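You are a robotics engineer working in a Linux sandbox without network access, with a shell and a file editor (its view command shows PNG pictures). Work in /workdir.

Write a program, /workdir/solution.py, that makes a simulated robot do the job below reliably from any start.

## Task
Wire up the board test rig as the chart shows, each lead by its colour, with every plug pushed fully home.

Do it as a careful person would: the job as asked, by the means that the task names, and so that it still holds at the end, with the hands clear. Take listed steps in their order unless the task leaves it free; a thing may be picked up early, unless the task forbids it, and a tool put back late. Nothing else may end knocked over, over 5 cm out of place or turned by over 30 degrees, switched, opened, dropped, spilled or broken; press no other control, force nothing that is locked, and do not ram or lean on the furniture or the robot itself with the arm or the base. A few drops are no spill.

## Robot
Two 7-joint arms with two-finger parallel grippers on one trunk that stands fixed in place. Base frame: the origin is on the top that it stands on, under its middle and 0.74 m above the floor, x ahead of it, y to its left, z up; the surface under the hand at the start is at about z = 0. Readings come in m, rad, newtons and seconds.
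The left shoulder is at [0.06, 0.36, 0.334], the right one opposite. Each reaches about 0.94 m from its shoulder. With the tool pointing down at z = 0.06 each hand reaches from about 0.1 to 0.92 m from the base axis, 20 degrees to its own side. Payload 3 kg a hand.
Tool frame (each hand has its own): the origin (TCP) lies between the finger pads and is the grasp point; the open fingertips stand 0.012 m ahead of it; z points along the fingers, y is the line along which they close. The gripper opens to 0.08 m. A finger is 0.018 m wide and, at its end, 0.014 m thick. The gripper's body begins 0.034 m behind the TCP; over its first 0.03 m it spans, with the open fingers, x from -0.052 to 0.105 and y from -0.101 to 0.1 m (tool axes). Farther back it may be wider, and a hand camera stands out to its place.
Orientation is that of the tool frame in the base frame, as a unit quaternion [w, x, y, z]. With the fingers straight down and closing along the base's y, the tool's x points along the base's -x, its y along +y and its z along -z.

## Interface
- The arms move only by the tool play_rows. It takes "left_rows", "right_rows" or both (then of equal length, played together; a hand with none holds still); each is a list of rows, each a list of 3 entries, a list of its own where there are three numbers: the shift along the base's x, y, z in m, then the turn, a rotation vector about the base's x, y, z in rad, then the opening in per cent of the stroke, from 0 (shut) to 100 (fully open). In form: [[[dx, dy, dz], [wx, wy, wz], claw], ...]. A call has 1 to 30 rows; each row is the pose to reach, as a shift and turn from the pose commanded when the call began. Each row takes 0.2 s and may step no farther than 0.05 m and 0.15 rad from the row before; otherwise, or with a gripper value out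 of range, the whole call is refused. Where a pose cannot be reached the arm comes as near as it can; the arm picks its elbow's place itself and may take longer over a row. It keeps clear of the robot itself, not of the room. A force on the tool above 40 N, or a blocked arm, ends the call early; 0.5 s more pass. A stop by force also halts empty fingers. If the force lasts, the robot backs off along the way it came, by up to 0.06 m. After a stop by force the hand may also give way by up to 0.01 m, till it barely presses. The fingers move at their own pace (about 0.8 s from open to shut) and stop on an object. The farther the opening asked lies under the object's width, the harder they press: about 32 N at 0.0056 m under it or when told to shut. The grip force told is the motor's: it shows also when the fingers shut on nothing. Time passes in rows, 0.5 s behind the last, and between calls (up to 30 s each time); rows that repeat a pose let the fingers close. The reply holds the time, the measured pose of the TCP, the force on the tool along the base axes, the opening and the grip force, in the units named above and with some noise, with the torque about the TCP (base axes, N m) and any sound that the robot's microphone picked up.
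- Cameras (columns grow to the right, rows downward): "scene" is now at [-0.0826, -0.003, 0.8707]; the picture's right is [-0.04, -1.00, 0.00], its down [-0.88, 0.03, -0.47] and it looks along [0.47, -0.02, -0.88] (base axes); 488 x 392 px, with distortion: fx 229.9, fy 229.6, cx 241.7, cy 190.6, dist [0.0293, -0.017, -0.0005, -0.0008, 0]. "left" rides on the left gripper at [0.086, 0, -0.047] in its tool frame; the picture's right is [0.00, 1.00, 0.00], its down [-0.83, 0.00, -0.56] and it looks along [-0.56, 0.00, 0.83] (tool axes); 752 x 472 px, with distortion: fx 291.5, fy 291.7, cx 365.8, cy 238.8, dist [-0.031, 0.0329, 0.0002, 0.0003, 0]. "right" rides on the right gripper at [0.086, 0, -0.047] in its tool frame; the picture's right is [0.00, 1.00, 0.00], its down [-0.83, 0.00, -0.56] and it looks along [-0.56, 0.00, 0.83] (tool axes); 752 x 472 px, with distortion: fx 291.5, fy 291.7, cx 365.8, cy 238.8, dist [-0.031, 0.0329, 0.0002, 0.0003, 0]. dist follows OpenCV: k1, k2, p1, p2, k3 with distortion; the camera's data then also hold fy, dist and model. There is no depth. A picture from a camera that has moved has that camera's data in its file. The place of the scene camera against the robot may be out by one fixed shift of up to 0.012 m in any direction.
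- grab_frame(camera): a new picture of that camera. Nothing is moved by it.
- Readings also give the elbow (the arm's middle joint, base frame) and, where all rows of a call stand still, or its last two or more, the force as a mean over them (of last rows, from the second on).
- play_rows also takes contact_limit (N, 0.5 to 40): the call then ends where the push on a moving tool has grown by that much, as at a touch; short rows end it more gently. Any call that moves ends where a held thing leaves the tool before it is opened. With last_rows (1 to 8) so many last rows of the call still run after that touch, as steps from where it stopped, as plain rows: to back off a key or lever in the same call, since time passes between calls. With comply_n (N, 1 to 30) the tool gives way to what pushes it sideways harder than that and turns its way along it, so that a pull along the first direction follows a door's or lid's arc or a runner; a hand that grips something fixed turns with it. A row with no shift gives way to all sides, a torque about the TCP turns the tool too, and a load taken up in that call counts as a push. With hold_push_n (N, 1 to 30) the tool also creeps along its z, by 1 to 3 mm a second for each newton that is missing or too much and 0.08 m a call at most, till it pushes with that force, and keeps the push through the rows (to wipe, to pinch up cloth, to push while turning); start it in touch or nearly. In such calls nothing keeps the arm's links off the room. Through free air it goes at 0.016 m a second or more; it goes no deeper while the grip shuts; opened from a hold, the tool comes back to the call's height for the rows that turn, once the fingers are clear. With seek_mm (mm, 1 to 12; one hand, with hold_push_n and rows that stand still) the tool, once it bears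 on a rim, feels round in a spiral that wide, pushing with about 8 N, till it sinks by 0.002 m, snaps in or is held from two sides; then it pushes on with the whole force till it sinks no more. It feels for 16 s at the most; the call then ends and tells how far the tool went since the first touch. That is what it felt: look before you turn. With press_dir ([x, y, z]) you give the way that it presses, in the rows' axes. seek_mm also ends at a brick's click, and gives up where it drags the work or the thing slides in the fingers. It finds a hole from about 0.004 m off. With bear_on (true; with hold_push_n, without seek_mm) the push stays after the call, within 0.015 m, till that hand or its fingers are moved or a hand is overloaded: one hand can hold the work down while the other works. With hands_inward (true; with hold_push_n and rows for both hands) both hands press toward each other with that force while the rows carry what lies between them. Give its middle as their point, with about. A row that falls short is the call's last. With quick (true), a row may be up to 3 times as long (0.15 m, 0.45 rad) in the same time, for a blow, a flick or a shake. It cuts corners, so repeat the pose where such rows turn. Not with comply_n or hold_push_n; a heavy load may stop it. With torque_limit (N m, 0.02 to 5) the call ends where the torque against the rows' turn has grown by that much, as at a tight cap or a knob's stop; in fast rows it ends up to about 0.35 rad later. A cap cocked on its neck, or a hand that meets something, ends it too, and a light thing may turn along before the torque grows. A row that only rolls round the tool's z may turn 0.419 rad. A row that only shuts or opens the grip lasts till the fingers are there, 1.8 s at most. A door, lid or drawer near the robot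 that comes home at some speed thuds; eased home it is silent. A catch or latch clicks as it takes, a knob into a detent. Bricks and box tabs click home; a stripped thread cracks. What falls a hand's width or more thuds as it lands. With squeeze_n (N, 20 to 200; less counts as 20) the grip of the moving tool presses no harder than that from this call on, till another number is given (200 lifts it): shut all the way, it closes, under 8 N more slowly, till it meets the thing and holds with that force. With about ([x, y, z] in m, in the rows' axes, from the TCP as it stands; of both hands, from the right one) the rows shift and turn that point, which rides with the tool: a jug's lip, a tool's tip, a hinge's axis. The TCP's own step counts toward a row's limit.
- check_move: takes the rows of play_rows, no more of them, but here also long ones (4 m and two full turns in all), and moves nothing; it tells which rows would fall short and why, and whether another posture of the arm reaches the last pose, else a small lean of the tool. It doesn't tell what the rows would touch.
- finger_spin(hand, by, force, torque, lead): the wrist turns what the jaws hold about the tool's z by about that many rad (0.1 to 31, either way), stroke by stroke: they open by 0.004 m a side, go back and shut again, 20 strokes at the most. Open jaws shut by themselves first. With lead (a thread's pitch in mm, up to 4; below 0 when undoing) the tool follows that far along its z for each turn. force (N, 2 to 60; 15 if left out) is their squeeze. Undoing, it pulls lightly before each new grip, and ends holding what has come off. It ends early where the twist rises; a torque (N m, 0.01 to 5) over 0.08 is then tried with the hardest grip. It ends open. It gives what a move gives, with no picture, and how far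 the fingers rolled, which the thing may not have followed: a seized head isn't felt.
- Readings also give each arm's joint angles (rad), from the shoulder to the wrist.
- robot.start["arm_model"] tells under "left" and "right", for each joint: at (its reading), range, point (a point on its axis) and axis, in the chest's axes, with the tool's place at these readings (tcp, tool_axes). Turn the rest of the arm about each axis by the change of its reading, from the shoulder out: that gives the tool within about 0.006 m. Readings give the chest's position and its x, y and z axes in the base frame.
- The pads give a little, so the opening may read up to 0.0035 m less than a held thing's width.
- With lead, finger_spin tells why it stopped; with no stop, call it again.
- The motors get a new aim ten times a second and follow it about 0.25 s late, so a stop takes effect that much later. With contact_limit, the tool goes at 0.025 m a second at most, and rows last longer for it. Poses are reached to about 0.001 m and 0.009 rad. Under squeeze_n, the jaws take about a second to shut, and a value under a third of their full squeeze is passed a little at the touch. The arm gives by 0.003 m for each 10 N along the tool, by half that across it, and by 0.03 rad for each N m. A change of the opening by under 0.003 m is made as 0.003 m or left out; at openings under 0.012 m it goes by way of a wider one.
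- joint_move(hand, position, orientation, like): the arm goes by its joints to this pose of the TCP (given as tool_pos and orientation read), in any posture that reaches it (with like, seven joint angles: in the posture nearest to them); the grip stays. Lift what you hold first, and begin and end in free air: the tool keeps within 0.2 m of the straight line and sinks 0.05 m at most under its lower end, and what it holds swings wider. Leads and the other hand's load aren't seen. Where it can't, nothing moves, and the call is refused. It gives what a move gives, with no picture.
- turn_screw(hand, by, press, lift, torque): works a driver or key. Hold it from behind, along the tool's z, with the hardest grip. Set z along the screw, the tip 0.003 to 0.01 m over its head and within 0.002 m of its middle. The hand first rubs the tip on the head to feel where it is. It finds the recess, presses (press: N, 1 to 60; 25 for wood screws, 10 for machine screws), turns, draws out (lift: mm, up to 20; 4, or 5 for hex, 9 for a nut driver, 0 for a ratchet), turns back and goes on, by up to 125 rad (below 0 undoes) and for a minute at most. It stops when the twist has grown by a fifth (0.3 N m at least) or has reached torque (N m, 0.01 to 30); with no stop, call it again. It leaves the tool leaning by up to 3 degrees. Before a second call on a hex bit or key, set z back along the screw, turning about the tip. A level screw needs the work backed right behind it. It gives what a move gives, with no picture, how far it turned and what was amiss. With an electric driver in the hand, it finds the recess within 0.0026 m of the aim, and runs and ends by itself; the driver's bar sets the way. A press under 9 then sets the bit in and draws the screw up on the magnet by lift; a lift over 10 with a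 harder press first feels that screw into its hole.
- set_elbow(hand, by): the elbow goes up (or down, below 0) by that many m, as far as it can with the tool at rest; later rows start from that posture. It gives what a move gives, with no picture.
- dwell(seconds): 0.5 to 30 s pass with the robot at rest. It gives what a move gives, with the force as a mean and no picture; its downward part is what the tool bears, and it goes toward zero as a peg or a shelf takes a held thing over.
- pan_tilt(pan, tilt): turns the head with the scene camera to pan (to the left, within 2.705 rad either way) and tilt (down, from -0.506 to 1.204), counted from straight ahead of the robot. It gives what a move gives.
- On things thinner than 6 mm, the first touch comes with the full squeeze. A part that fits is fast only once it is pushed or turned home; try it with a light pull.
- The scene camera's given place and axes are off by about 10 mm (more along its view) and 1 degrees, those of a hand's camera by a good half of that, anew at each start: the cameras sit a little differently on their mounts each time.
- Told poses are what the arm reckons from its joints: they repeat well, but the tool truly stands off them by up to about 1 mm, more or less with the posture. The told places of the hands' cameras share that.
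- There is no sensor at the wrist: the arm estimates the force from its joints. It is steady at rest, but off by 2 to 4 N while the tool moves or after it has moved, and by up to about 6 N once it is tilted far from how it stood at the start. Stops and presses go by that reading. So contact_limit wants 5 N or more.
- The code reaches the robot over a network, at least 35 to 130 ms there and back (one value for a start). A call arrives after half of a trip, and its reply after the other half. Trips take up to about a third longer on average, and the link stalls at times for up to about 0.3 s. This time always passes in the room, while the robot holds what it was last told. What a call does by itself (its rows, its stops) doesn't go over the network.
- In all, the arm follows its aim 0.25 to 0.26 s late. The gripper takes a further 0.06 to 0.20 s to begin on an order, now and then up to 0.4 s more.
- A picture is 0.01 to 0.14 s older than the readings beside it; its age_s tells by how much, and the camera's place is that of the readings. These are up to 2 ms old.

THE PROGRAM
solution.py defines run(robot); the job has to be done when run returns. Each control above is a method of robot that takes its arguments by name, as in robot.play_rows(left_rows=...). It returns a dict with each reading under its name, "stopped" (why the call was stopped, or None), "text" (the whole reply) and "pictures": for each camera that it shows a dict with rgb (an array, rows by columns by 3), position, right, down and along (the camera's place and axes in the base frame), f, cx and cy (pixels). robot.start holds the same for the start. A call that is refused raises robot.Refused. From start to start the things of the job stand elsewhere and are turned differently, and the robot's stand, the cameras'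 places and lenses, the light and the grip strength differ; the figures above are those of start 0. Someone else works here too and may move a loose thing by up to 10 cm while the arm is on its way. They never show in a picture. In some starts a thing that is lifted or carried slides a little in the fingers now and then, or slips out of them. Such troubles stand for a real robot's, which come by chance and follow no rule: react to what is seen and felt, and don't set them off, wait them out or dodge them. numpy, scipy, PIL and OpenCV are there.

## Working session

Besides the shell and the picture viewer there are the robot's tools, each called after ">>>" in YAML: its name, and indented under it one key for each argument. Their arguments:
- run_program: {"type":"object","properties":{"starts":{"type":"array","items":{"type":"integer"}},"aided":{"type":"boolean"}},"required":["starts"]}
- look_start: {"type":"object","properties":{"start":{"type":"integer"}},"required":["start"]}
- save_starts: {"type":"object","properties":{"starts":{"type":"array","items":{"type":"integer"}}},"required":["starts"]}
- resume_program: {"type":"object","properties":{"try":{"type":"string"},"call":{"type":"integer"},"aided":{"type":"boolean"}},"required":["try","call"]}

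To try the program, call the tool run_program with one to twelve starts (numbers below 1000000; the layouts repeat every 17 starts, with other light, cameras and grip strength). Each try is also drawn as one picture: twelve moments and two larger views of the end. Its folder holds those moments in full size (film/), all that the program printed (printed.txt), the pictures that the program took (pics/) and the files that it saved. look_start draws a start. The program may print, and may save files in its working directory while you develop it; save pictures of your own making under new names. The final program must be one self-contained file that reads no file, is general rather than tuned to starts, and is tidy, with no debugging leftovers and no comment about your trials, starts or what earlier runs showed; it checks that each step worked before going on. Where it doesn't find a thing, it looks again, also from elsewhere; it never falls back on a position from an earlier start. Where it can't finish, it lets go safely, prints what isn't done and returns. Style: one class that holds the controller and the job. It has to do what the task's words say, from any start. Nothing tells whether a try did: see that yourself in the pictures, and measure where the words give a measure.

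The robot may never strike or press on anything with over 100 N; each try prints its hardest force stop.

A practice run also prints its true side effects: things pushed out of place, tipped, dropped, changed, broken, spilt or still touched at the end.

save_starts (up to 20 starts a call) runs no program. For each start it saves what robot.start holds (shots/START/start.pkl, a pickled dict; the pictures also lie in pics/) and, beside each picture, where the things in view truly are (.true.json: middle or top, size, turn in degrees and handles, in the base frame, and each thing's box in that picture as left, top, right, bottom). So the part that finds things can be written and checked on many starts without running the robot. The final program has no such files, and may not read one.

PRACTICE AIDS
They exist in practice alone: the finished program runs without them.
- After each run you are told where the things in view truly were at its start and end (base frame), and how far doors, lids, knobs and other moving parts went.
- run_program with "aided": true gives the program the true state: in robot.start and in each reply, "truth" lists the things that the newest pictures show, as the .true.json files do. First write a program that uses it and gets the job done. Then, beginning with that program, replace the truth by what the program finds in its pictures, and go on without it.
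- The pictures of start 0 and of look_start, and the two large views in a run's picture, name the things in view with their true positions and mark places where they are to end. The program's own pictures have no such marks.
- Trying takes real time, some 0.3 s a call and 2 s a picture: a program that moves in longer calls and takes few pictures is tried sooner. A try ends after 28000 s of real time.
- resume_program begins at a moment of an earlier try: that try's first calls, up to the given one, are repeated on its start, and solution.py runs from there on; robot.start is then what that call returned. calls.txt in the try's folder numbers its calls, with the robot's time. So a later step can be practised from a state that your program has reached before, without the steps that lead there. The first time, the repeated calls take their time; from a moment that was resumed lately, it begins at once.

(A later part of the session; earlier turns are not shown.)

>>> run_program:
  starts: [105,106,108,109,111,112,113,114,115,116,117,118]
  aided: false

```text
start 105: the program ran to its end; ended at 1266 s after 661 calls; force stops 0; side effects: none; picture: runs/039_start105/film.png
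truly, at the start (base frame, m): black rig lead middle [0.291, 0.241, 0.003]; black test plug middle [0.393, 0.304, 0.006], turned -69.0 degrees; black test plug middle [0.408, 0.265, 0.006], turned -69.0 degrees; red rig lead middle [0.233, 0.141, 0.003]; red test plug middle [0.349, 0.173, 0.006], turned -85.0 degrees; red test plug middle [0.352, 0.131, 0.006], turned -85.0 degrees; green rig lead middle [0.263, 0.017, 0.003]; green test plug middle [0.36, 0.084, 0.006], turned -69.0 degrees; green test plug middle [0.382, 0.047, 0.007], turned -62.0 degrees; yellow rig lead middle [0.321, -0.014, 0.003]; yellow test plug middle [0.438, -0.043, 0.006], turned -113.0 degrees; yellow test plug middle [0.42, -0.081, 0.006], turned -111.0 degrees; white rig lead middle [0.232, -0.077, 0.002]; white test plug middle [0.344, -0.108, 0.005], turned -111.0 degrees; white test plug middle [0.328, -0.146, 0.005], turned -118.0 degrees; blue rig lead middle [0.328, -0.327, 0.003]
truly, at the end (base frame, m): black rig lead middle [0.384, 0.128, 0.028]; black test plug middle [0.458, 0.239, 0.04], turned -89.0 degrees; red rig lead middle [0.354, 0.245, 0.021]; red test plug middle [0.458, 0.183, 0.04], turned -90.0 degrees; red test plug middle [0.458, 0.311, 0.04], turned -90.0 degrees; green rig lead middle [0.356, -0.118, 0.02]; green test plug middle [0.457, -0.185, 0.04], turned -90.0 degrees; green test plug middle [0.458, -0.054, 0.04], turned -90.0 degrees; yellow rig lead middle [0.348, 0.078, 0.018]; yellow test plug middle [0.458, 0.054, 0.04], turned -90.0 degrees; yellow test plug middle [0.458, 0.111, 0.04], turned -90.0 degrees; white rig lead middle [0.348, -0.169, 0.019]; white test plug middle [0.455, -0.09, 0.04], turned -90.0 degrees; white test plug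 middle [0.454, -0.256, 0.04], turned -94.0 degrees; blue rig lead middle [0.361, -0.076, 0.026]; blue test plug middle [0.457, -0.018, 0.04], turned -90.0 degrees
plugged 12 t 1266.1 calls 661

start 106: the program ran to its end; ended at 1229 s after 638 calls; force stops 0; side effects: none; picture: runs/039_start106/film.png
truly, at the start (base frame, m): black rig lead middle [0.249, 0.271, 0.003]; black test plug middle [0.357, 0.323, 0.006], turned -74.0 degrees; black test plug middle [0.368, 0.283, 0.006], turned -74.0 degrees; red rig lead middle [0.161, 0.125, 0.003]; red test plug middle [0.277, 0.158, 0.006], turned -84.0 degrees; red test plug middle [0.281, 0.116, 0.006], turned -84.0 degrees; green rig lead middle [0.245, 0.064, 0.003]; green test plug middle [0.357, 0.105, 0.006], turned -80.0 degrees; yellow rig lead middle [0.255, -0.012, 0.002]; yellow test plug middle [0.37, -0.006, 0.006], turned -87.0 degrees; white rig lead middle [0.18, -0.08, 0.002]; white test plug middle [0.293, -0.049, 0.005], turned -85.0 degrees; white test plug middle [0.297, -0.091, 0.005], turned -85.0 degrees; blue rig lead middle [0.286, -0.261, 0.003]; blue test plug middle [0.374, -0.179, 0.006], turned -57.0 degrees; blue test plug middle [0.396, -0.214, 0.006], turned -57.0 degrees
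truly, at the end (base frame, m): black rig lead middle [0.307, 0.183, 0.035]; black test plug middle [0.408, 0.068, 0.04], turned -90.0 degrees; black test plug middle [0.408, 0.289, 0.04], turned 92.0 degrees; red rig lead middle [0.305, 0.295, 0.02]; red test plug middle [0.408, 0.233, 0.04], turned -90.0 degrees; red test plug middle [0.408, 0.361, 0.04], turned -90.0 degrees; green rig lead middle [0.307, -0.067, 0.021]; green test plug middle [0.408, -0.135, 0.04], turned -90.0 degrees; green test plug middle [0.408, -0.004, 0.04], turned -90.0 degrees; yellow rig lead middle [0.294, 0.131, 0.02]; white rig lead middle [0.299, -0.119, 0.021]; white test plug middle [0.405, -0.04, 0.04], turned -89.0 degrees; white test plug middle [0.404, -0.207, 0.04], turned -90.0 degrees; blue rig lead middle [0.307, -0.044, 0.026]; blue test plug middle [0.407, 0.032, 0.04], turned 90.0 degrees; blue test plug middle [0.408, -0.099, 0.04], turned 90.0 degrees
plugged 12 t 1228.8 calls 638

start 108: the program ran to its end; ended at 1531 s after 756 calls; force stops 0; side effects: none; picture: runs/039_start108/film.png
truly, at the start (base frame, m): black rig lead middle [0.25, 0.238, 0.003]; red rig lead middle [0.24, 0.177, 0.004]; red test plug middle [0.354, 0.138, 0.006], turned -99.0 degrees; green rig lead middle [0.26, 0.057, 0.003]; yellow rig lead middle [0.281, -0.091, 0.004]; white rig lead middle [0.27, -0.099, 0.004]; white test plug middle [0.379, -0.144, 0.005], turned -126.0 degrees; white test plug middle [0.355, -0.179, 0.005], turned -119.0 degrees; blue rig lead middle [0.312, -0.27, 0.003]
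truly, at the end (base frame, m): black rig lead middle [0.383, 0.126, 0.031]; black test plug middle [0.457, 0.239, 0.04], turned -89.0 degrees; red rig lead middle [0.354, 0.246, 0.021]; red test plug middle [0.457, 0.183, 0.04], turned -90.0 degrees; red test plug middle [0.458, 0.311, 0.04], turned -90.0 degrees; green rig lead middle [0.364, -0.127, 0.023]; yellow rig lead middle [0.347, 0.083, 0.024]; yellow test plug middle [0.458, 0.111, 0.04], turned 90.0 degrees; white rig lead middle [0.363, -0.172, 0.02]; white test plug middle [0.455, -0.09, 0.04], turned -90.0 degrees; blue rig lead middle [0.36, -0.074, 0.026]
plugged 12 t 1530.9 calls 756

start 109: the program ran to its end; ended at 1485 s after 745 calls; force stops 0; side effects: none; picture: runs/039_start109/film.png
truly, at the start (base frame, m): black rig lead middle [0.26, 0.248, 0.003]; black test plug middle [0.362, 0.311, 0.006], turned -68.0 degrees; black test plug middle [0.377, 0.272, 0.006], turned -68.0 degrees; red rig lead middle [0.325, 0.109, 0.003]; red test plug middle [0.429, 0.164, 0.006], turned -74.0 degrees; red test plug middle [0.445, 0.129, 0.006], turned -76.0 degrees; green rig lead middle [0.236, 0.075, 0.003]; green test plug middle [0.353, 0.052, 0.006], turned -112.0 degrees; green test plug middle [0.34, 0.013, 0.006], turned -110.0 degrees; yellow rig lead middle [0.281, -0.106, 0.003]; yellow test plug middle [0.38, -0.037, 0.006], turned -63.0 degrees; yellow test plug middle [0.396, -0.076, 0.006], turned -70.0 degrees; white rig lead middle [0.25, -0.171, 0.003]; white test plug middle [0.355, -0.141, 0.005], turned -85.0 degrees; white test plug middle [0.374, -0.175, 0.005], turned -85.0 degrees; blue rig lead middle [0.294, -0.288, 0.003]
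truly, at the end (base frame, m): black rig lead middle [0.382, 0.128, 0.036]; black test plug middle [0.458, 0.239, 0.04], turned -89.0 degrees; red rig lead middle [0.359, 0.247, 0.017]; red test plug middle [0.457, 0.183, 0.04], turned -90.0 degrees; red test plug middle [0.458, 0.311, 0.04], turned -90.0 degrees; green rig lead middle [0.348, -0.13, 0.022]; yellow rig lead middle [0.351, 0.115, 0.032]; yellow test plug middle [0.458, 0.054, 0.04], turned -90.0 degrees; yellow test plug middle [0.457, 0.111, 0.04], turned -65.0 degrees; white rig lead middle [0.348, -0.167, 0.026]; white test plug middle [0.455, -0.091, 0.04], turned -88.0 degrees; white test plug middle [0.455, -0.256, 0.04], turned -94.0 degrees; blue rig lead middle [0.361, -0.073, 0.03]
plugged 12 t 1484.7 calls 745

start 111: the program ran to its end; ended at 3519 s after 1793 calls; force stops 0; side effects: tr black lead a is still touched; tr black lead b does not stay where it was left; picture: runs/039_start111/film.png
truly, at the start (base frame, m): black rig lead middle [0.303, 0.312, 0.005]; black test plug middle [0.404, 0.378, 0.006], turned -72.0 degrees; black test plug middle [0.421, 0.334, 0.006], turned -65.0 degrees; red rig lead middle [0.326, 0.29, 0.003]; red test plug middle [0.444, 0.262, 0.006], turned -113.0 degrees; red test plug middle [0.426, 0.224, 0.006], turned -111.0 degrees; green rig lead middle [0.24, 0.143, 0.003]; green test plug middle [0.352, 0.186, 0.006], turned -79.0 degrees; green test plug middle [0.36, 0.144, 0.006], turned -79.0 degrees; yellow rig lead middle [0.243, 0.013, 0.004]; yellow test plug middle [0.34, 0.086, 0.006], turned -62.0 degrees; yellow test plug middle [0.346, 0.063, 0.006], turned -55.0 degrees; white rig lead middle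 [0.261, -0.019, 0.003]; white test plug middle [0.38, -0.009, 0.005], turned -95.0 degrees; white test plug middle [0.371, -0.05, 0.005], turned -91.0 degrees; blue rig lead middle [0.309, -0.126, 0.003]
truly, at the end (base frame, m): black rig lead middle [0.579, 0.334, 0.613]; black test plug middle [0.576, 0.315, 0.764], turned -106.0 degrees; black test plug middle [0.603, 0.346, 0.421], turned -62.0 degrees; red rig lead middle [0.366, 0.344, 0.028]; green rig lead middle [0.356, -0.02, 0.021]; green test plug middle [0.458, -0.085, 0.04], turned -90.0 degrees; green test plug middle [0.456, 0.046, 0.04], turned -90.0 degrees; yellow rig lead middle [0.347, 0.185, 0.022]; white rig lead middle [0.348, -0.074, 0.02]; white test plug middle [0.455, 0.009, 0.04], turned -88.0 degrees; white test plug middle [0.455, -0.157, 0.04], turned -92.0 degrees; blue rig lead middle [0.354, 0.015, 0.022]; blue test plug middle [0.457, -0.049, 0.04], turned -90.0 degrees; blue test plug middle [0.458, 0.082, 0.04], turned -90.0 degrees
plugged 10 t 3519.4 calls 1793

start 112: the program ran to its end; ended at 1062 s after 565 calls; force stops 1, the hardest at 40 N; side effects: none; picture: runs/039_start112/film.png
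truly, at the start (base frame, m): black rig lead middle [0.299, 0.286, 0.003]; black test plug middle [0.419, 0.297, 0.006], turned -95.0 degrees; black test plug middle [0.415, 0.255, 0.006], turned -95.0 degrees; red rig lead middle [0.185, 0.041, 0.003]; red test plug middle [0.304, 0.058, 0.006], turned -92.0 degrees; green rig lead middle [0.305, 0.112, 0.003]; green test plug middle [0.425, 0.107, 0.006], turned -102.0 degrees; green test plug middle [0.416, 0.066, 0.006], turned -102.0 degrees; yellow rig lead middle [0.248, -0.02, 0.002]; white rig lead middle [0.235, -0.141, 0.002]; white test plug middle [0.352, -0.135, 0.005], turned -97.0 degrees; white test plug middle [0.347, -0.177, 0.005], turned -97.0 degrees; blue rig lead middle [0.274, -0.33, 0.003]; blue test plug middle [0.389, -0.294, 0.006], turned -82.0 degrees; blue test plug middle [0.394, -0.336, 0.006], turned -82.0 degrees
truly, at the end (base frame, m): black rig lead middle [0.366, 0.133, 0.025]; black test plug middle [0.457, 0.239, 0.04], turned 82.0 degrees; red rig lead middle [0.354, 0.247, 0.021]; red test plug middle [0.457, 0.183, 0.04], turned -90.0 degrees; red test plug middle [0.458, 0.311, 0.04], turned -90.0 degrees; green rig lead middle [0.346, -0.116, 0.018]; green test plug middle [0.458, -0.185, 0.04], turned -90.0 degrees; yellow rig lead middle [0.346, 0.079, 0.022]; yellow test plug middle [0.458, 0.111, 0.04], turned -90.0 degrees; white rig lead middle [0.348, -0.168, 0.017]; white test plug middle [0.454, -0.256, 0.039], turned -93.0 degrees; blue rig lead middle [0.357, -0.081, 0.028]
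plugged 12 t 1062.2 calls 565

start 113: the program ran to its end; ended at 1150 s after 582 calls; force stops 0; side effects: none; picture: runs/039_start113/film.png
truly, at the start (base frame, m): black rig lead middle [0.255, 0.273, 0.003]; black test plug middle [0.367, 0.316, 0.006], turned -79.0 degrees; black test plug middle [0.375, 0.274, 0.006], turned -79.0 degrees; red rig lead middle [0.267, 0.149, 0.003]; red test plug middle [0.377, 0.199, 0.006], turned -75.0 degrees; red test plug middle [0.387, 0.159, 0.006], turned -75.0 degrees; green rig lead middle [0.287, 0.015, 0.003]; green test plug middle [0.393, 0.071, 0.006], turned -72.0 degrees; green test plug middle [0.406, 0.031, 0.006], turned -72.0 degrees; yellow rig lead middle [0.312, -0.099, 0.005]; yellow test plug middle [0.411, -0.031, 0.006], turned -68.0 degrees; yellow test plug middle [0.428, -0.069, 0.006], turned -68.0 degrees; white rig lead middle [0.312, -0.145, 0.003]; white test plug middle [0.427, -0.176, 0.005], turned -113.0 degrees; white test plug middle [0.405, -0.212, 0.005], turned -111.0 degrees; blue rig lead middle [0.254, -0.263, 0.003]
truly, at the end (base frame, m): black rig lead middle [0.382, 0.129, 0.033]; black test plug middle [0.458, 0.239, 0.04], turned -90.0 degrees; red rig lead middle [0.354, 0.246, 0.021]; red test plug middle [0.457, 0.183, 0.04], turned -90.0 degrees; red test plug middle [0.457, 0.311, 0.04], turned -90.0 degrees; green rig lead middle [0.355, -0.12, 0.022]; yellow rig lead middle [0.348, 0.107, 0.022]; yellow test plug middle [0.457, 0.111, 0.04], turned 96.0 degrees; white rig lead middle [0.35, -0.169, 0.026]; white test plug middle [0.455, -0.091, 0.04], turned -87.0 degrees; blue rig lead middle [0.354, -0.086, 0.024]
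plugged 12 t 1150.0 calls 582

start 114: the program ran to its end; ended at 1204 s after 612 calls; force stops 0; side effects: none; picture: runs/039_start114/film.png
truly, at the start (base frame, m): black rig lead middle [0.3, 0.433, 0.003]; black test plug middle [0.409, 0.382, 0.006], turned -125.0 degrees; black test plug middle [0.384, 0.347, 0.006], turned -125.0 degrees; red rig lead middle [0.317, 0.249, 0.003]; red test plug middle [0.433, 0.282, 0.006], turned -84.0 degrees; red test plug middle [0.437, 0.241, 0.006], turned -84.0 degrees; green rig lead middle [0.282, 0.104, 0.004]; green test plug middle [0.391, 0.156, 0.006], turned -76.0 degrees; green test plug middle [0.401, 0.115, 0.006], turned -76.0 degrees; yellow rig lead middle [0.308, 0.087, 0.004]; yellow test plug middle [0.421, 0.045, 0.006], turned -120.0 degrees; yellow test plug middle [0.399, 0.009, 0.006], turned -118.0 degrees; white rig lead middle [0.274, -0.064, 0.003]; white test plug middle [0.389, -0.031, 0.005], turned -90.0 degrees; white test plug middle [0.388, -0.081, 0.005], turned -81.0 degrees; blue rig lead middle [0.301, -0.081, 0.004]
truly, at the end (base frame, m): black rig lead middle [0.386, 0.228, 0.027]; black test plug middle [0.458, 0.339, 0.04], turned -89.0 degrees; black test plug middle [0.458, 0.118, 0.04], turned -72.0 degrees; red rig lead middle [0.354, 0.346, 0.021]; red test plug middle [0.458, 0.283, 0.04], turned -90.0 degrees; red test plug middle [0.458, 0.411, 0.04], turned -90.0 degrees; green rig lead middle [0.357, -0.029, 0.021]; green test plug middle [0.457, -0.085, 0.04], turned -90.0 degrees; green test plug middle [0.458, 0.046, 0.04], turned -90.0 degrees; yellow rig lead middle [0.346, 0.18, 0.022]; yellow test plug middle [0.458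, 0.154, 0.04], turned -90.0 degrees; yellow test plug middle [0.458, 0.211, 0.04], turned -90.0 degrees; white rig lead middle [0.349, -0.073, 0.018]; white test plug middle [0.455, 0.01, 0.04], turned -89.0 degrees; white test plug middle [0.455, -0.157, 0.04], turned -90.0 degrees; blue rig lead middle [0.345, 0.018, 0.019]
plugged 12 t 1203.5 calls 612

start 115: the program ran to its end; ended at 956 s after 500 calls; force stops 0; side effects: none; picture: runs/039_start115/film.png
truly, at the start (base frame, m): black rig lead middle [0.257, 0.333, 0.003]; black test plug middle [0.375, 0.312, 0.006], turned -110.0 degrees; black test plug middle [0.361, 0.273, 0.006], turned -110.0 degrees; red rig lead middle [0.247, 0.13, 0.003]; red test plug middle [0.355, 0.183, 0.006], turned -74.0 degrees; red test plug middle [0.367, 0.143, 0.006], turned -74.0 degrees; green rig lead middle [0.304, 0.063, 0.003]; green test plug middle [0.423, 0.073, 0.006], turned -95.0 degrees; green test plug middle [0.419, 0.031, 0.006], turned -95.0 degrees; yellow rig lead middle [0.249, -0.004, 0.003]; yellow test plug middle [0.366, -0.035, 0.006], turned -115.0 degrees; yellow test plug middle [0.348, -0.073, 0.006], turned -115.0 degrees; white rig lead middle [0.326, -0.114, 0.002]; white test plug middle [0.441, -0.134, 0.005], turned -110.0 degrees; white test plug middle [0.427, -0.173, 0.005], turned -110.0 degrees; blue rig lead middle [0.254, -0.33, 0.003]
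truly, at the end (base frame, m): black rig lead middle [0.384, 0.127, 0.029]; black test plug middle [0.458, 0.239, 0.04], turned -90.0 degrees; red rig lead middle [0.354, 0.246, 0.021]; red test plug middle [0.457, 0.183, 0.04], turned -90.0 degrees; red test plug middle [0.458, 0.311, 0.04], turned -90.0 degrees; green rig lead middle [0.366, -0.113, 0.021]; green test plug middle [0.458, -0.054, 0.04], turned -90.0 degrees; green test plug middle [0.457, -0.185, 0.04], turned -91.0 degrees; yellow rig lead middle [0.346, 0.08, 0.02]; yellow test plug middle [0.458, 0.054, 0.04], turned -90.0 degrees; yellow test plug middle [0.457, 0.111, 0.04], turned -90.0 degrees; white rig lead middle [0.35, -0.166, 0.018]; white test plug middle [0.455, -0.09, 0.04], turned -90.0 degrees; white test plug middle [0.455, -0.257, 0.04], turned -90.0 degrees; blue rig lead middle [0.359, -0.094, 0.027]; blue test plug middle [0.457, -0.018, 0.04], turned 91.0 degrees
plugged 12 t 956.0 calls 500

start 116: the program ran to its end; ended at 1323 s after 690 calls; force stops 0; side effects: none; picture: runs/039_start116/film.png
truly, at the start (base frame, m): black rig lead middle [0.176, 0.088, 0.003]; black test plug middle [0.262, 0.172, 0.006], turned -57.0 degrees; black test plug middle [0.286, 0.137, 0.006], turned -56.0 degrees; red rig lead middle [0.265, 0.017, 0.004]; red test plug middle [0.37, 0.074, 0.006], turned -75.0 degrees; red test plug middle [0.385, 0.035, 0.006], turned -70.0 degrees; green rig lead middle [0.199, 0.016, 0.005]; green test plug middle [0.311, -0.027, 0.006], turned -121.0 degrees; green test plug middle [0.289, -0.062, 0.006], turned -126.0 degrees; yellow rig lead middle [0.248, -0.074, 0.003]; yellow test plug middle [0.362,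 -0.112, 0.006], turned -118.0 degrees; yellow test plug middle [0.343, -0.149, 0.006], turned -119.0 degrees; white rig lead middle [0.216, -0.19, 0.002]; white test plug middle [0.333, -0.203, 0.005], turned -106.0 degrees; white test plug middle [0.321, -0.243, 0.005], turned -106.0 degrees; blue rig lead middle [0.248, -0.311, 0.003]
truly, at the end (base frame, m): black rig lead middle [0.324, 0.028, 0.023]; black test plug middle [0.408, 0.139, 0.04], turned -90.0 degrees; red rig lead middle [0.298, 0.159, 0.022]; red test plug middle [0.408, 0.083, 0.04], turned -90.0 degrees; red test plug middle [0.408, 0.211, 0.04], turned 90.0 degrees; green rig lead middle [0.309, -0.221, 0.019]; green test plug middle [0.408, -0.285, 0.04], turned -90.0 degrees; yellow rig lead middle [0.297, -0.012, 0.019]; yellow test plug middle [0.408, -0.046, 0.04], turned -90.0 degrees; yellow test plug middle [0.408, 0.011, 0.04], turned -90.0 degrees; white rig lead middle [0.299, -0.272, 0.019]; white test plug middle [0.405, -0.19, 0.04], turned -90.0 degrees; white test plug middle [0.405, -0.357, 0.04], turned -90.0 degrees; blue rig lead middle [0.309, -0.175, 0.026]
plugged 12 t 1323.1 calls 690

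start 117: the program ran to its end; ended at 1475 s after 754 calls; force stops 0; side effects: none; picture: runs/039_start117/film.png
truly, at the start (base frame, m): black rig lead middle [0.288, 0.26, 0.003]; black test plug middle [0.408, 0.268, 0.006], turned -96.0 degrees; black test plug middle [0.403, 0.226, 0.006], turned -96.0 degrees; red rig lead middle [0.188, 0.113, 0.003]; red test plug middle [0.309, 0.143, 0.006], turned -87.0 degrees; red test plug middle [0.304, 0.094, 0.006], turned -85.0 degrees; green rig lead middle [0.316, 0.106, 0.003]; green test plug middle [0.424, 0.158, 0.006], turned -74.0 degrees; green test plug middle [0.435, 0.118, 0.006], turned -75.0 degrees; yellow rig lead middle [0.255, -0.071, 0.003]; yellow test plug middle [0.364, -0.021, 0.006], turned -76.0 degrees; yellow test plug middle [0.375, -0.061, 0.006], turned -76.0 degrees; white rig lead middle [0.327, -0.109, 0.003]; white test plug middle [0.441, -0.142, 0.005], turned -116.0 degrees; white test plug middle [0.421, -0.179, 0.005], turned -116.0 degrees; blue rig lead middle [0.266, -0.331, 0.003]
truly, at the end (base frame, m): black rig lead middle [0.385, 0.127, 0.028]; black test plug middle [0.458, 0.239, 0.04], turned -90.0 degrees; red rig lead middle [0.346, 0.244, 0.017]; red test plug middle [0.458, 0.311, 0.04], turned -90.0 degrees; red test plug middle [0.457, 0.183, 0.04], turned -90.0 degrees; green rig lead middle [0.362, -0.125, 0.026]; yellow rig lead middle [0.423, 0.061, 0.016]; yellow test plug middle [0.458, 0.054, 0.04], turned 120.0 degrees; yellow test plug middle [0.457, 0.111, 0.04], turned 90.0 degrees; white rig lead middle [0.35, -0.163, 0.018]; white test plug middle [0.455, -0.091, 0.04], turned -89.0 degrees; white test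 plug middle [0.455, -0.257, 0.04], turned -90.0 degrees; blue rig lead middle [0.358, -0.083, 0.028]
plugged 12 t 1475.1 calls 754

start 118: the program ran to its end; ended at 1309 s after 681 calls; force stops 0; side effects: none; picture: runs/039_start118/film.png
truly, at the start (base frame, m): black rig lead middle [0.24, 0.087, 0.003]; red rig lead middle [0.268, 0.0, 0.003]; red test plug middle [0.361, 0.076, 0.006], turned -61.0 degrees; red test plug middle [0.382, 0.04, 0.006], turned -61.0 degrees; green rig lead middle [0.257, -0.081, 0.003]; green test plug middle [0.354, -0.011, 0.006], turned -64.0 degrees; green test plug middle [0.372, -0.049, 0.006], turned -64.0 degrees; yellow rig lead middle [0.321, -0.162, 0.003]; yellow test plug middle [0.431, -0.114, 0.006], turned -76.0 degrees; yellow test plug middle [0.441, -0.155, 0.006], turned -76.0 degrees; white rig lead middle [0.263, -0.238, 0.002]; white test plug middle [0.38, -0.247, 0.005], turned -104.0 degrees; white test plug middle [0.369, -0.287, 0.005], turned -104.0 degrees; blue rig lead middle [0.321, -0.332, 0.003]; blue test plug middle [0.44, -0.344, 0.006], turned -105.0 degrees; blue test plug middle [0.429, -0.384, 0.006], turned -105.0 degrees
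truly, at the end (base frame, m): black rig lead middle [0.382, 0.027, 0.031]; black test plug middle [0.457, 0.139, 0.04], turned -89.0 degrees; red rig lead middle [0.354, 0.145, 0.021]; red test plug middle [0.458, 0.083, 0.04], turned -90.0 degrees; red test plug middle [0.458, 0.211, 0.04], turned -90.0 degrees; green rig lead middle [0.355, -0.219, 0.021]; yellow rig lead middle [0.349, -0.033, 0.024]; yellow test plug middle [0.457, 0.011, 0.04], turned 90.0 degrees; yellow test plug middle [0.456, -0.046, 0.04], turned 90.0 degrees; white rig lead middle [0.348, -0.274, 0.019]; blue rig lead middle [0.357, -0.178, 0.028]
plugged 12 t 1308.5 calls 681
```

```bash
cd /workdir; grep -nE '^(PRINT|> carry_out|= next_action|> start_over|> reseat|> inspect)' runs/039_start111/notes.txt | cut -c1-230 | head -60
```

```text
73:= next_action (black, 0.400, False)
89:> carry_out (FETCH l <black [401.7 377.1   5.5] yaw 18 c1.92> >507 <at [-14.  -0.] yaw 0.0 tilt 0.00 b0 l0 h0> land None cost -3.4)
116:> carry_out (FETCH l <black [443.2 341.2   4.4] yaw 15 c1.82> >443 <at [-24.   0.] yaw -0.3 tilt 0.40 b0 l0 h0> land None cost -1.3)
148:= next_action (blue, -0.320, False)
159:> carry_out (FETCH l <blue [ 413.5 -181.1    6.7] yaw -17 c1.93> >-263 <at [-24.  -0.] yaw 0.0 tilt 0.00 b0 l0 h0> land None cost -2.7)
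185:> carry_out (FETCH l <blue [ 426.3 -141.8    6.1] yaw -6 c1.93> >-178 <at [-24.   0.] yaw 0.0 tilt 0.20 b0 l0 h0> land None cost -3.1)
215:= next_action (white, None, False)
222:> carry_out (PLUG l <white [379.8  -9.4   5.6] yaw -5 c1.89> >jig USB <at [-21.   0.] yaw 0.0 tilt 0.25 b0 l0 h0> land None cost -2.8)
275:> carry_out (PLUG l <white [431.2 -64.8   5.9] yaw 1 c1.97> >flash unit USB <at [-21.   0.] yaw 0.0 tilt 0.25 b0 l0 h0> land None cost -3.0)
333:= next_action (green, None, False)
343:> carry_out (PLUG r <green [357.6 143.4   5.7] yaw 10 c1.96> >jig GND <at [-21.   0.] yaw 0.0 tilt 0.25 b0 l0 h0> land None cost -2.0)
387:> carry_out (PLUG r <green [354.6 185.2   6.9] yaw 41 c1.93> >voltage meter COM <at [-21.   0.] yaw 0.0 tilt 0.28 b0 l0 h0> land None cost -2.2)
437:= next_action (red, None, False)
447:> carry_out (PLUG l <red [421.9 276.2   6.7] yaw -39 c1.96> >current meter A <at [-21.   0.] yaw 0.4 tilt 0.33 b0 l0 h0> land None cost -1.1)
489:> carry_out (PLUG l <red [419.8 224.7   7.5] yaw -25 c1.90> >supply + <at [-21.   0.] yaw 0.2 tilt 0.48 b0 l0 h0> land None cost -1.2)
536:= next_action (yellow, 0.080, True)
554:> carry_out (FETCH r <yellow [347.1  65.3   6.4] yaw 34 c1.87> >173 <at [-54.   -0.2] yaw -0.0 tilt 0.00 b0 l1 h0> land [378.7 122.7   0. ] cost 0.0)
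614:= next_action (yellow, None, False)
622:> carry_out (PLUG r <yellow [376.  171.2   6.4] yaw -17 c1.92> >jig BAT+ <at [-21.   0.] yaw 0.0 tilt 0.25 b0 l0 h0> land None cost -2.7)
664:> carry_out (PLUG r <yellow [379.  108.9   6.3] yaw 14 c1.90> >current meter COM <at [-21.   0.] yaw 0.0 tilt 0.28 b0 l0 h0> land None cost -1.8)
710:= next_action (black, None, False)
761:> carry_out (FETCH l <black [398.1 461.9   5.7] yaw 48 c1.34> >462 <at [-83.5  -6.5] yaw 0.2 tilt 0.00 b0 l29 h3> land None cost 2.5)
795:> carry_out (FETCH l <black [370.9 476.2   4.5] yaw 55 c1.74> >490 <at [-14.  -0.] yaw 0.3 tilt 0.00 b0 l0 h0> land None cost -2.2)
823:> carry_out (PLUG l <black [372.4 496.5   5.2] yaw 30 c1.89> >supply - <at [-21.   0.] yaw 0.0 tilt 0.48 b0 l0 h0> land None cost 0.4)
867:> carry_out (FETCH l <black [389.2 423.1   5.8] yaw 79 c1.91> >437 <at [10.  0.] yaw -0.9 tilt 0.20 b0 l0 h0> land None cost 2.4)
879:PRINT Trouble: the cable is not between the fingers
889:> carry_out (FETCH l <black [385.  418.7   5.6] yaw 86 c1.85> >440 <at [-139.2   42.2] yaw -0.8 tilt 0.40 b0 l0 h11> land None cost 9.9)
905:PRINT Trouble: the cable is not between the fingers
917:> carry_out (FETCH l <black [383.2 421.4   5.3] yaw 86 c1.87> >435 <at [10.  0.] yaw -0.9 tilt 0.40 b0 l0 h0> land None cost 3.1)
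929:PRINT Trouble: the cable is not between the fingers
940:> carry_out (FETCH l <black [380.5 421.8   5.5] yaw 92 c1.73> >436 <at [-136.7   62.1] yaw -1.1 tilt 0.40 b0 l0 h0> land None cost 10.2)
952:PRINT Trouble: the cable is not between the fingers
964:> carry_out (FETCH l <black [379.1 421.7   5.5] yaw 90 c1.84> >436 <at [-146.9   63.1] yaw -1.1 tilt 0.40 b0 l0 h0> land None cost 12.2)
976:PRINT Trouble: the cable is not between the fingers
988:> carry_out (FETCH l <black [378.9 421.6   5.4] yaw 90 c1.83> >436 <at [-34.   0.] yaw -0.9 tilt 0.40 b0 l0 h111> land None cost 5.4)
1002:PRINT Trouble: something lies under the hand
1015:> carry_out (FETCH l <black [393.  408.7   5.9] yaw 90 c1.87> >423 <at [-122.7   47.9] yaw -1.1 tilt 0.40 b0 l1 h13> land None cost 8.3)
1032:PRINT Trouble: the cable is not between the fingers
1044:> carry_out (FETCH l <black [393.2 419.1   5.5] yaw 83 c1.84> >426 <at [-135.6   48.9] yaw -0.8 tilt 0.40 b0 l12 h35> land None cost 17.1)
1061:PRINT Trouble: the cable is not between the fingers
1073:> carry_out (FETCH l <black [393.3 421.    5.4] yaw 82 c1.87> >428 <at [-44.    0.4] yaw -0.9 tilt 0.40 b0 l0 h141> land None cost 6.0)
1087:PRINT Trouble: the cable is not between the fingers
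1097:> carry_out (FETCH l <black [410.7 413.8   5. ] yaw 69 c1.93> >428 <at [-24.  -0.] yaw -0.9 tilt 0.40 b0 l0 h194> land None cost 5.3)
1113:PRINT Trouble: the plug is not between the fingers
1116:PRINT Trouble with the black lead: its plug cannot be brought home
1117:> start_over (black)
1186:> reseat (black, jig BAT-)
1206:> carry_out (PLUG l <black [325.2 283.9   4.1] yaw 35 c1.82> >supply - <at [-21.   0.] yaw 0.0 tilt 0.55 b0 l0 h0> land None cost 0.7)
1251:PRINT Trouble with the black lead: a plug lies where no hand can take it
1252:= next_action (blue, None, False)
1260:> carry_out (PLUG l <blue [ 379.9 -178.7    6.7] yaw -7 c1.92> >voltage meter V <at [-21.   0.] yaw 0.0 tilt 0.28 b0 l0 h3> land None cost -2.3)
1313:> carry_out (PLUG r <blue [ 385.1 -219.     7.8] yaw -41 c1.96> >jig RAIL <at [-21.   0.] yaw 0.2 tilt 0.25 b0 l0 h0> land None cost -0.9)
1351:> inspect ()
1402:> reseat (black, jig BAT-)
1421:PRINT Trouble with the black lead: a plug lies where no hand can take it
1422:> start_over (black)
1479:PRINT Trouble: the way is out of the arm's reach
1499:> reseat (black, jig BAT-)
1519:> carry_out (PLUG l <black [377.7 233.8   5.9] yaw -10 c1.76> >supply - <at [-21.   0.] yaw 0.2 tilt 0.48 b7 l123 h0> land None cost 0.9)
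1567:> carry_out (FETCH l <black [315.5 287.    8. ] yaw -96 c1.84> >259 <at [-3. -0.] yaw -0.3 tilt 0.20 b0 l0 h0> land None cost 5.5)
```

View /workdir/runs/039_start111/film.png

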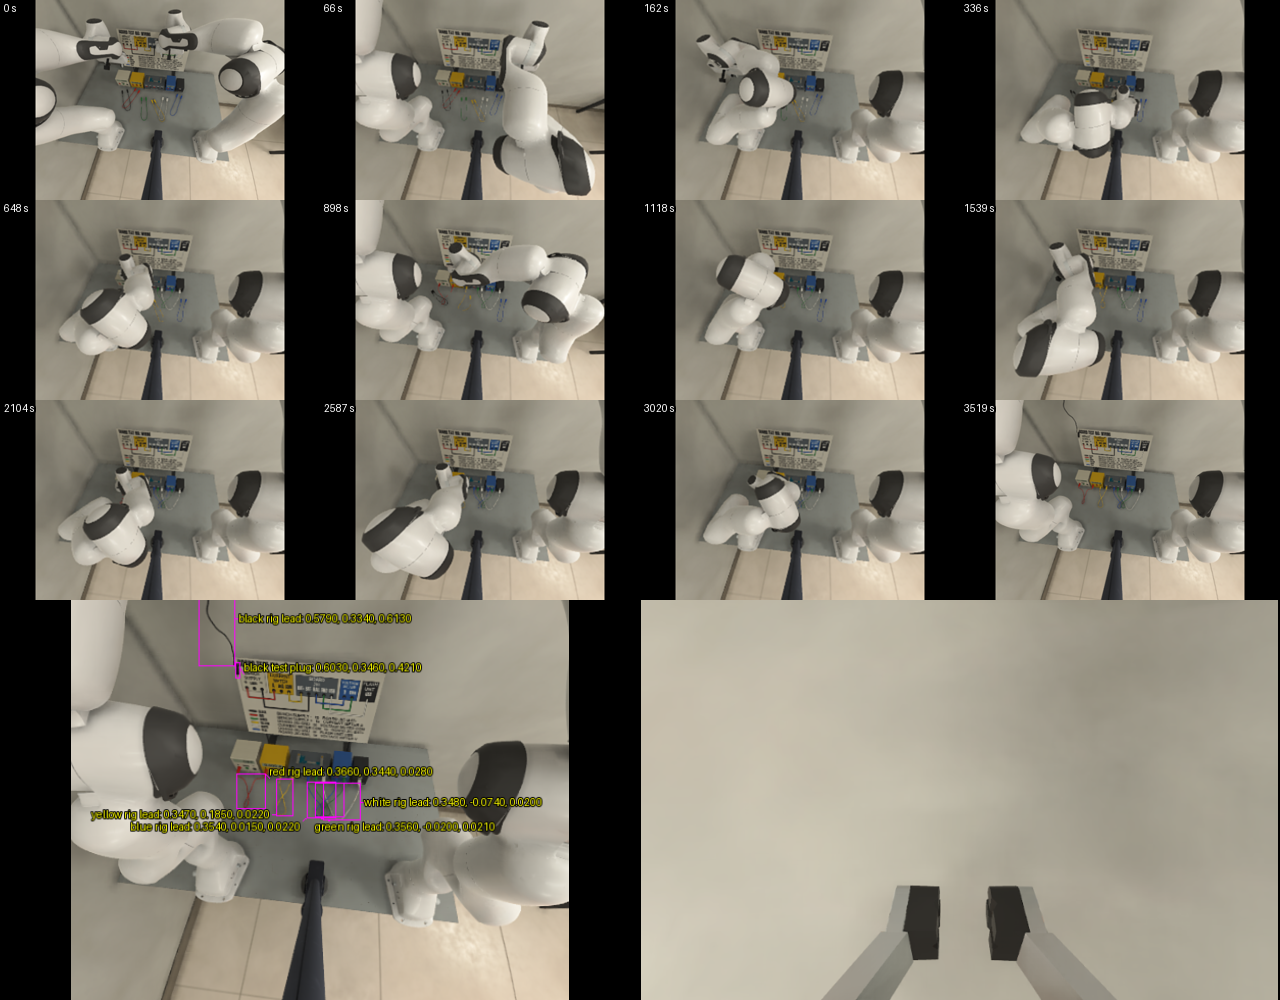

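```bash
cd /workdir; cat dev/show.sh; sed -n '710,935p' runs/039_start111/notes.txt | grep -vE '^   #[0-9]+ (joint|PIC)' | cut -c1-200 | awk 'NR<=14 || NR>=120'
```

```text
show () 
{ 
    awk -v lo=$2 -v hi=$3 '{ if (match($0,/^   #[0-9]+/)) n=substr($0,5,RLENGTH-4)+0; if (n>=lo && n<=hi) print }' runs/$1/notes.txt | sed 's/  */ /g' | cut -c1-${4:-230}
}
= next_action (black, None, False)
> locate (black)
= look_down 
= look_down <black [386.7 470.2   5.4] yaw 40 c1.41> <black [397.3 465.8   6.1] yaw 33 c1.37>
= look_down 
= look_down <blue [ 380.9 -222.5    6. ] yaw -17 c1.93> <blue [ 380.  -178.9    6.4] yaw -7 c1.92>
= look_down <blue [ 380.1 -177.9    5.9] yaw -7 c1.95> <blue [ 381.1 -221.3    7.6] yaw -17 c1.94>
= look_down <blue [ 380.6 -178.1    5.9] yaw -7 c1.98> <blue [ 381.8 -220.8    6.5] yaw -17 c1.97>
= look_down 
= look_down 
= look_down <black [399.9 462.5   5.6] yaw 47 c1.45> <black [387.1 469.9   5.5] yaw 38 c1.44>
= look_down <black [398.1 461.9   5.7] yaw 48 c1.34>
= locate <black [398.1 461.9   5.7] yaw 48 c1.34>
= laying_pose (0.341, [309.8 461.9  12.3] e[180.   0. 180.])
= laying_pose (6.868, [249.9 523.7  14.9] e[180.   22.9 180. ])
= laying_pose (40.476, [209.6 411.7  12.3] e[180.   0. 180.])
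> carry_out (FETCH l <black [385.  418.7   5.6] yaw 86 c1.85> >440 <at [-139.2   42.2] yaw -0.8 tilt 0.40 b0 l0 h11> land None cost 9.9)
> approach (<black [385.  418.7   5.6] yaw 86 c1.85>, <at [-139.2   42.2] yaw -0.8 tilt 0.40 b0 l0 h11>)
   #586 play_ l t1203 [ -0.6   0.3 -73.9] -> [333.9 296.6  60.9] F [-0.7  0.9  2.1] g0.0 q    
= sweep_start [0. 0. 0.]
   #587 play_ l t1204 [0.3 0.2 0.2] -> [333.9 296.8  61.1] F [-0.6  0.9  2.2] g0.0 q    
   #588 play_ l t1206 [  0.3  -0.  -32. ] -> [334.4 297.3  29.3] F [-0.4  0.8  3.2] g0.0 q    
   #589 play_ l t1207 [-0.2 -0.5 -0.2] -> [334.3 296.8  29.3] F [-0.5  1.7  3.1] g0.0 q    
   #590 play_ l t1208 [0. 0. 0.] -> [334.4 296.8  29.3] F [-0.3  1.4  3.1] g16.0 q    
= approach [334.2 296.8  14.9] e[-180.    22.9 -139.1]
   #591 play_ l t1211 [ -0.2  -0.  -14.4] -> [334.3 296.6  17.4] F [ 0.2 -0.6 10.9] g16.0 q   STOP stopped in row 10 (left hand): the force on the tool changed by as much as was asked; the commanded p
   #592 play_ l t1213 [0. 0. 0.] -> [333.5 296.8  17.2] F [-0.5  1.5  5.4] g0.0 q    
!! carry_out RuntimeError('the cable is not between the fingers')
PRINT Trouble: the cable is not between the fingers
> let_go ()
   #593 play_ l t1222 [  0.    0.  232.8] -> [334.9 297.4 219.4] F [ 0.   0.5 -0.2] g0.0 q [-0.3 -0.3  0.9  2.6  2.9 -0.6 -1.7]   
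> locate (black)
= look_down <black [383.2 421.4   5.3] yaw 86 c1.87>
= locate <black [383.2 421.4   5.3] yaw 86 c1.87>
= laying_pose (0.890, [379.7 442.4  14.9] e[180.   22.9 180. ])
= laying_pose (37.501, [219.7 421.4  12.3] e[180.   0. 180.])
> carry_out (FETCH l <black [383.2 421.4   5.3] yaw 86 c1.87> >435 <at [10.  0.] yaw -0.9 tilt 0.40 b0 l0 h0> land None cost 3.1)
> approach (<black [383.2 421.4   5.3] yaw 86 c1.87>, <at [10.  0.] yaw -0.9 tilt 0.40 b0 l0 h0>)
   #600 play_ l t1238 [  0.1   0.2 -74.3] -> [385.3 445.4  60.2] F [-0.3  0.4  1.2] g44.5 q    
= fit [384.1 435.4   5.3] e[ 0.   0.  86.2] -> [386.8 437.2   5. ] e[ 0.8  3.7 89.4] 26/64
   #602 play_ l t1239 [  1.6   1.7 -25.1] -> [386.6 447.2  35.1] F [-0.8  0.7  1.2] g44.5 q    
= approach [386.9 447.1  14.9] e[ 180.    22.9 -142.2]
   #603 play_ l t1242 [  0.3  -0.1 -20.2] -> [387.  446.9  15.4] F [-0.8  0.6  2.2] g44.5 q    
   #604 play_ l t1245 [0. 0. 0.] -> [387.  446.9  15.4] F [-0.8  0.6  2.2] g0.0 q    
!! carry_out RuntimeError('the cable is not between the fingers')
PRINT Trouble: the cable is not between the fingers
> let_go ()
   #605 play_ l t1255 [  0.    0.  234.6] -> [386.7 447.1 250.1] F [ 0.3  0.5 -0.5] g0.0 q [ 2.1  1.1 -2.1  3.   1.1  0.8 -0.3]   
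> locate (black)
```

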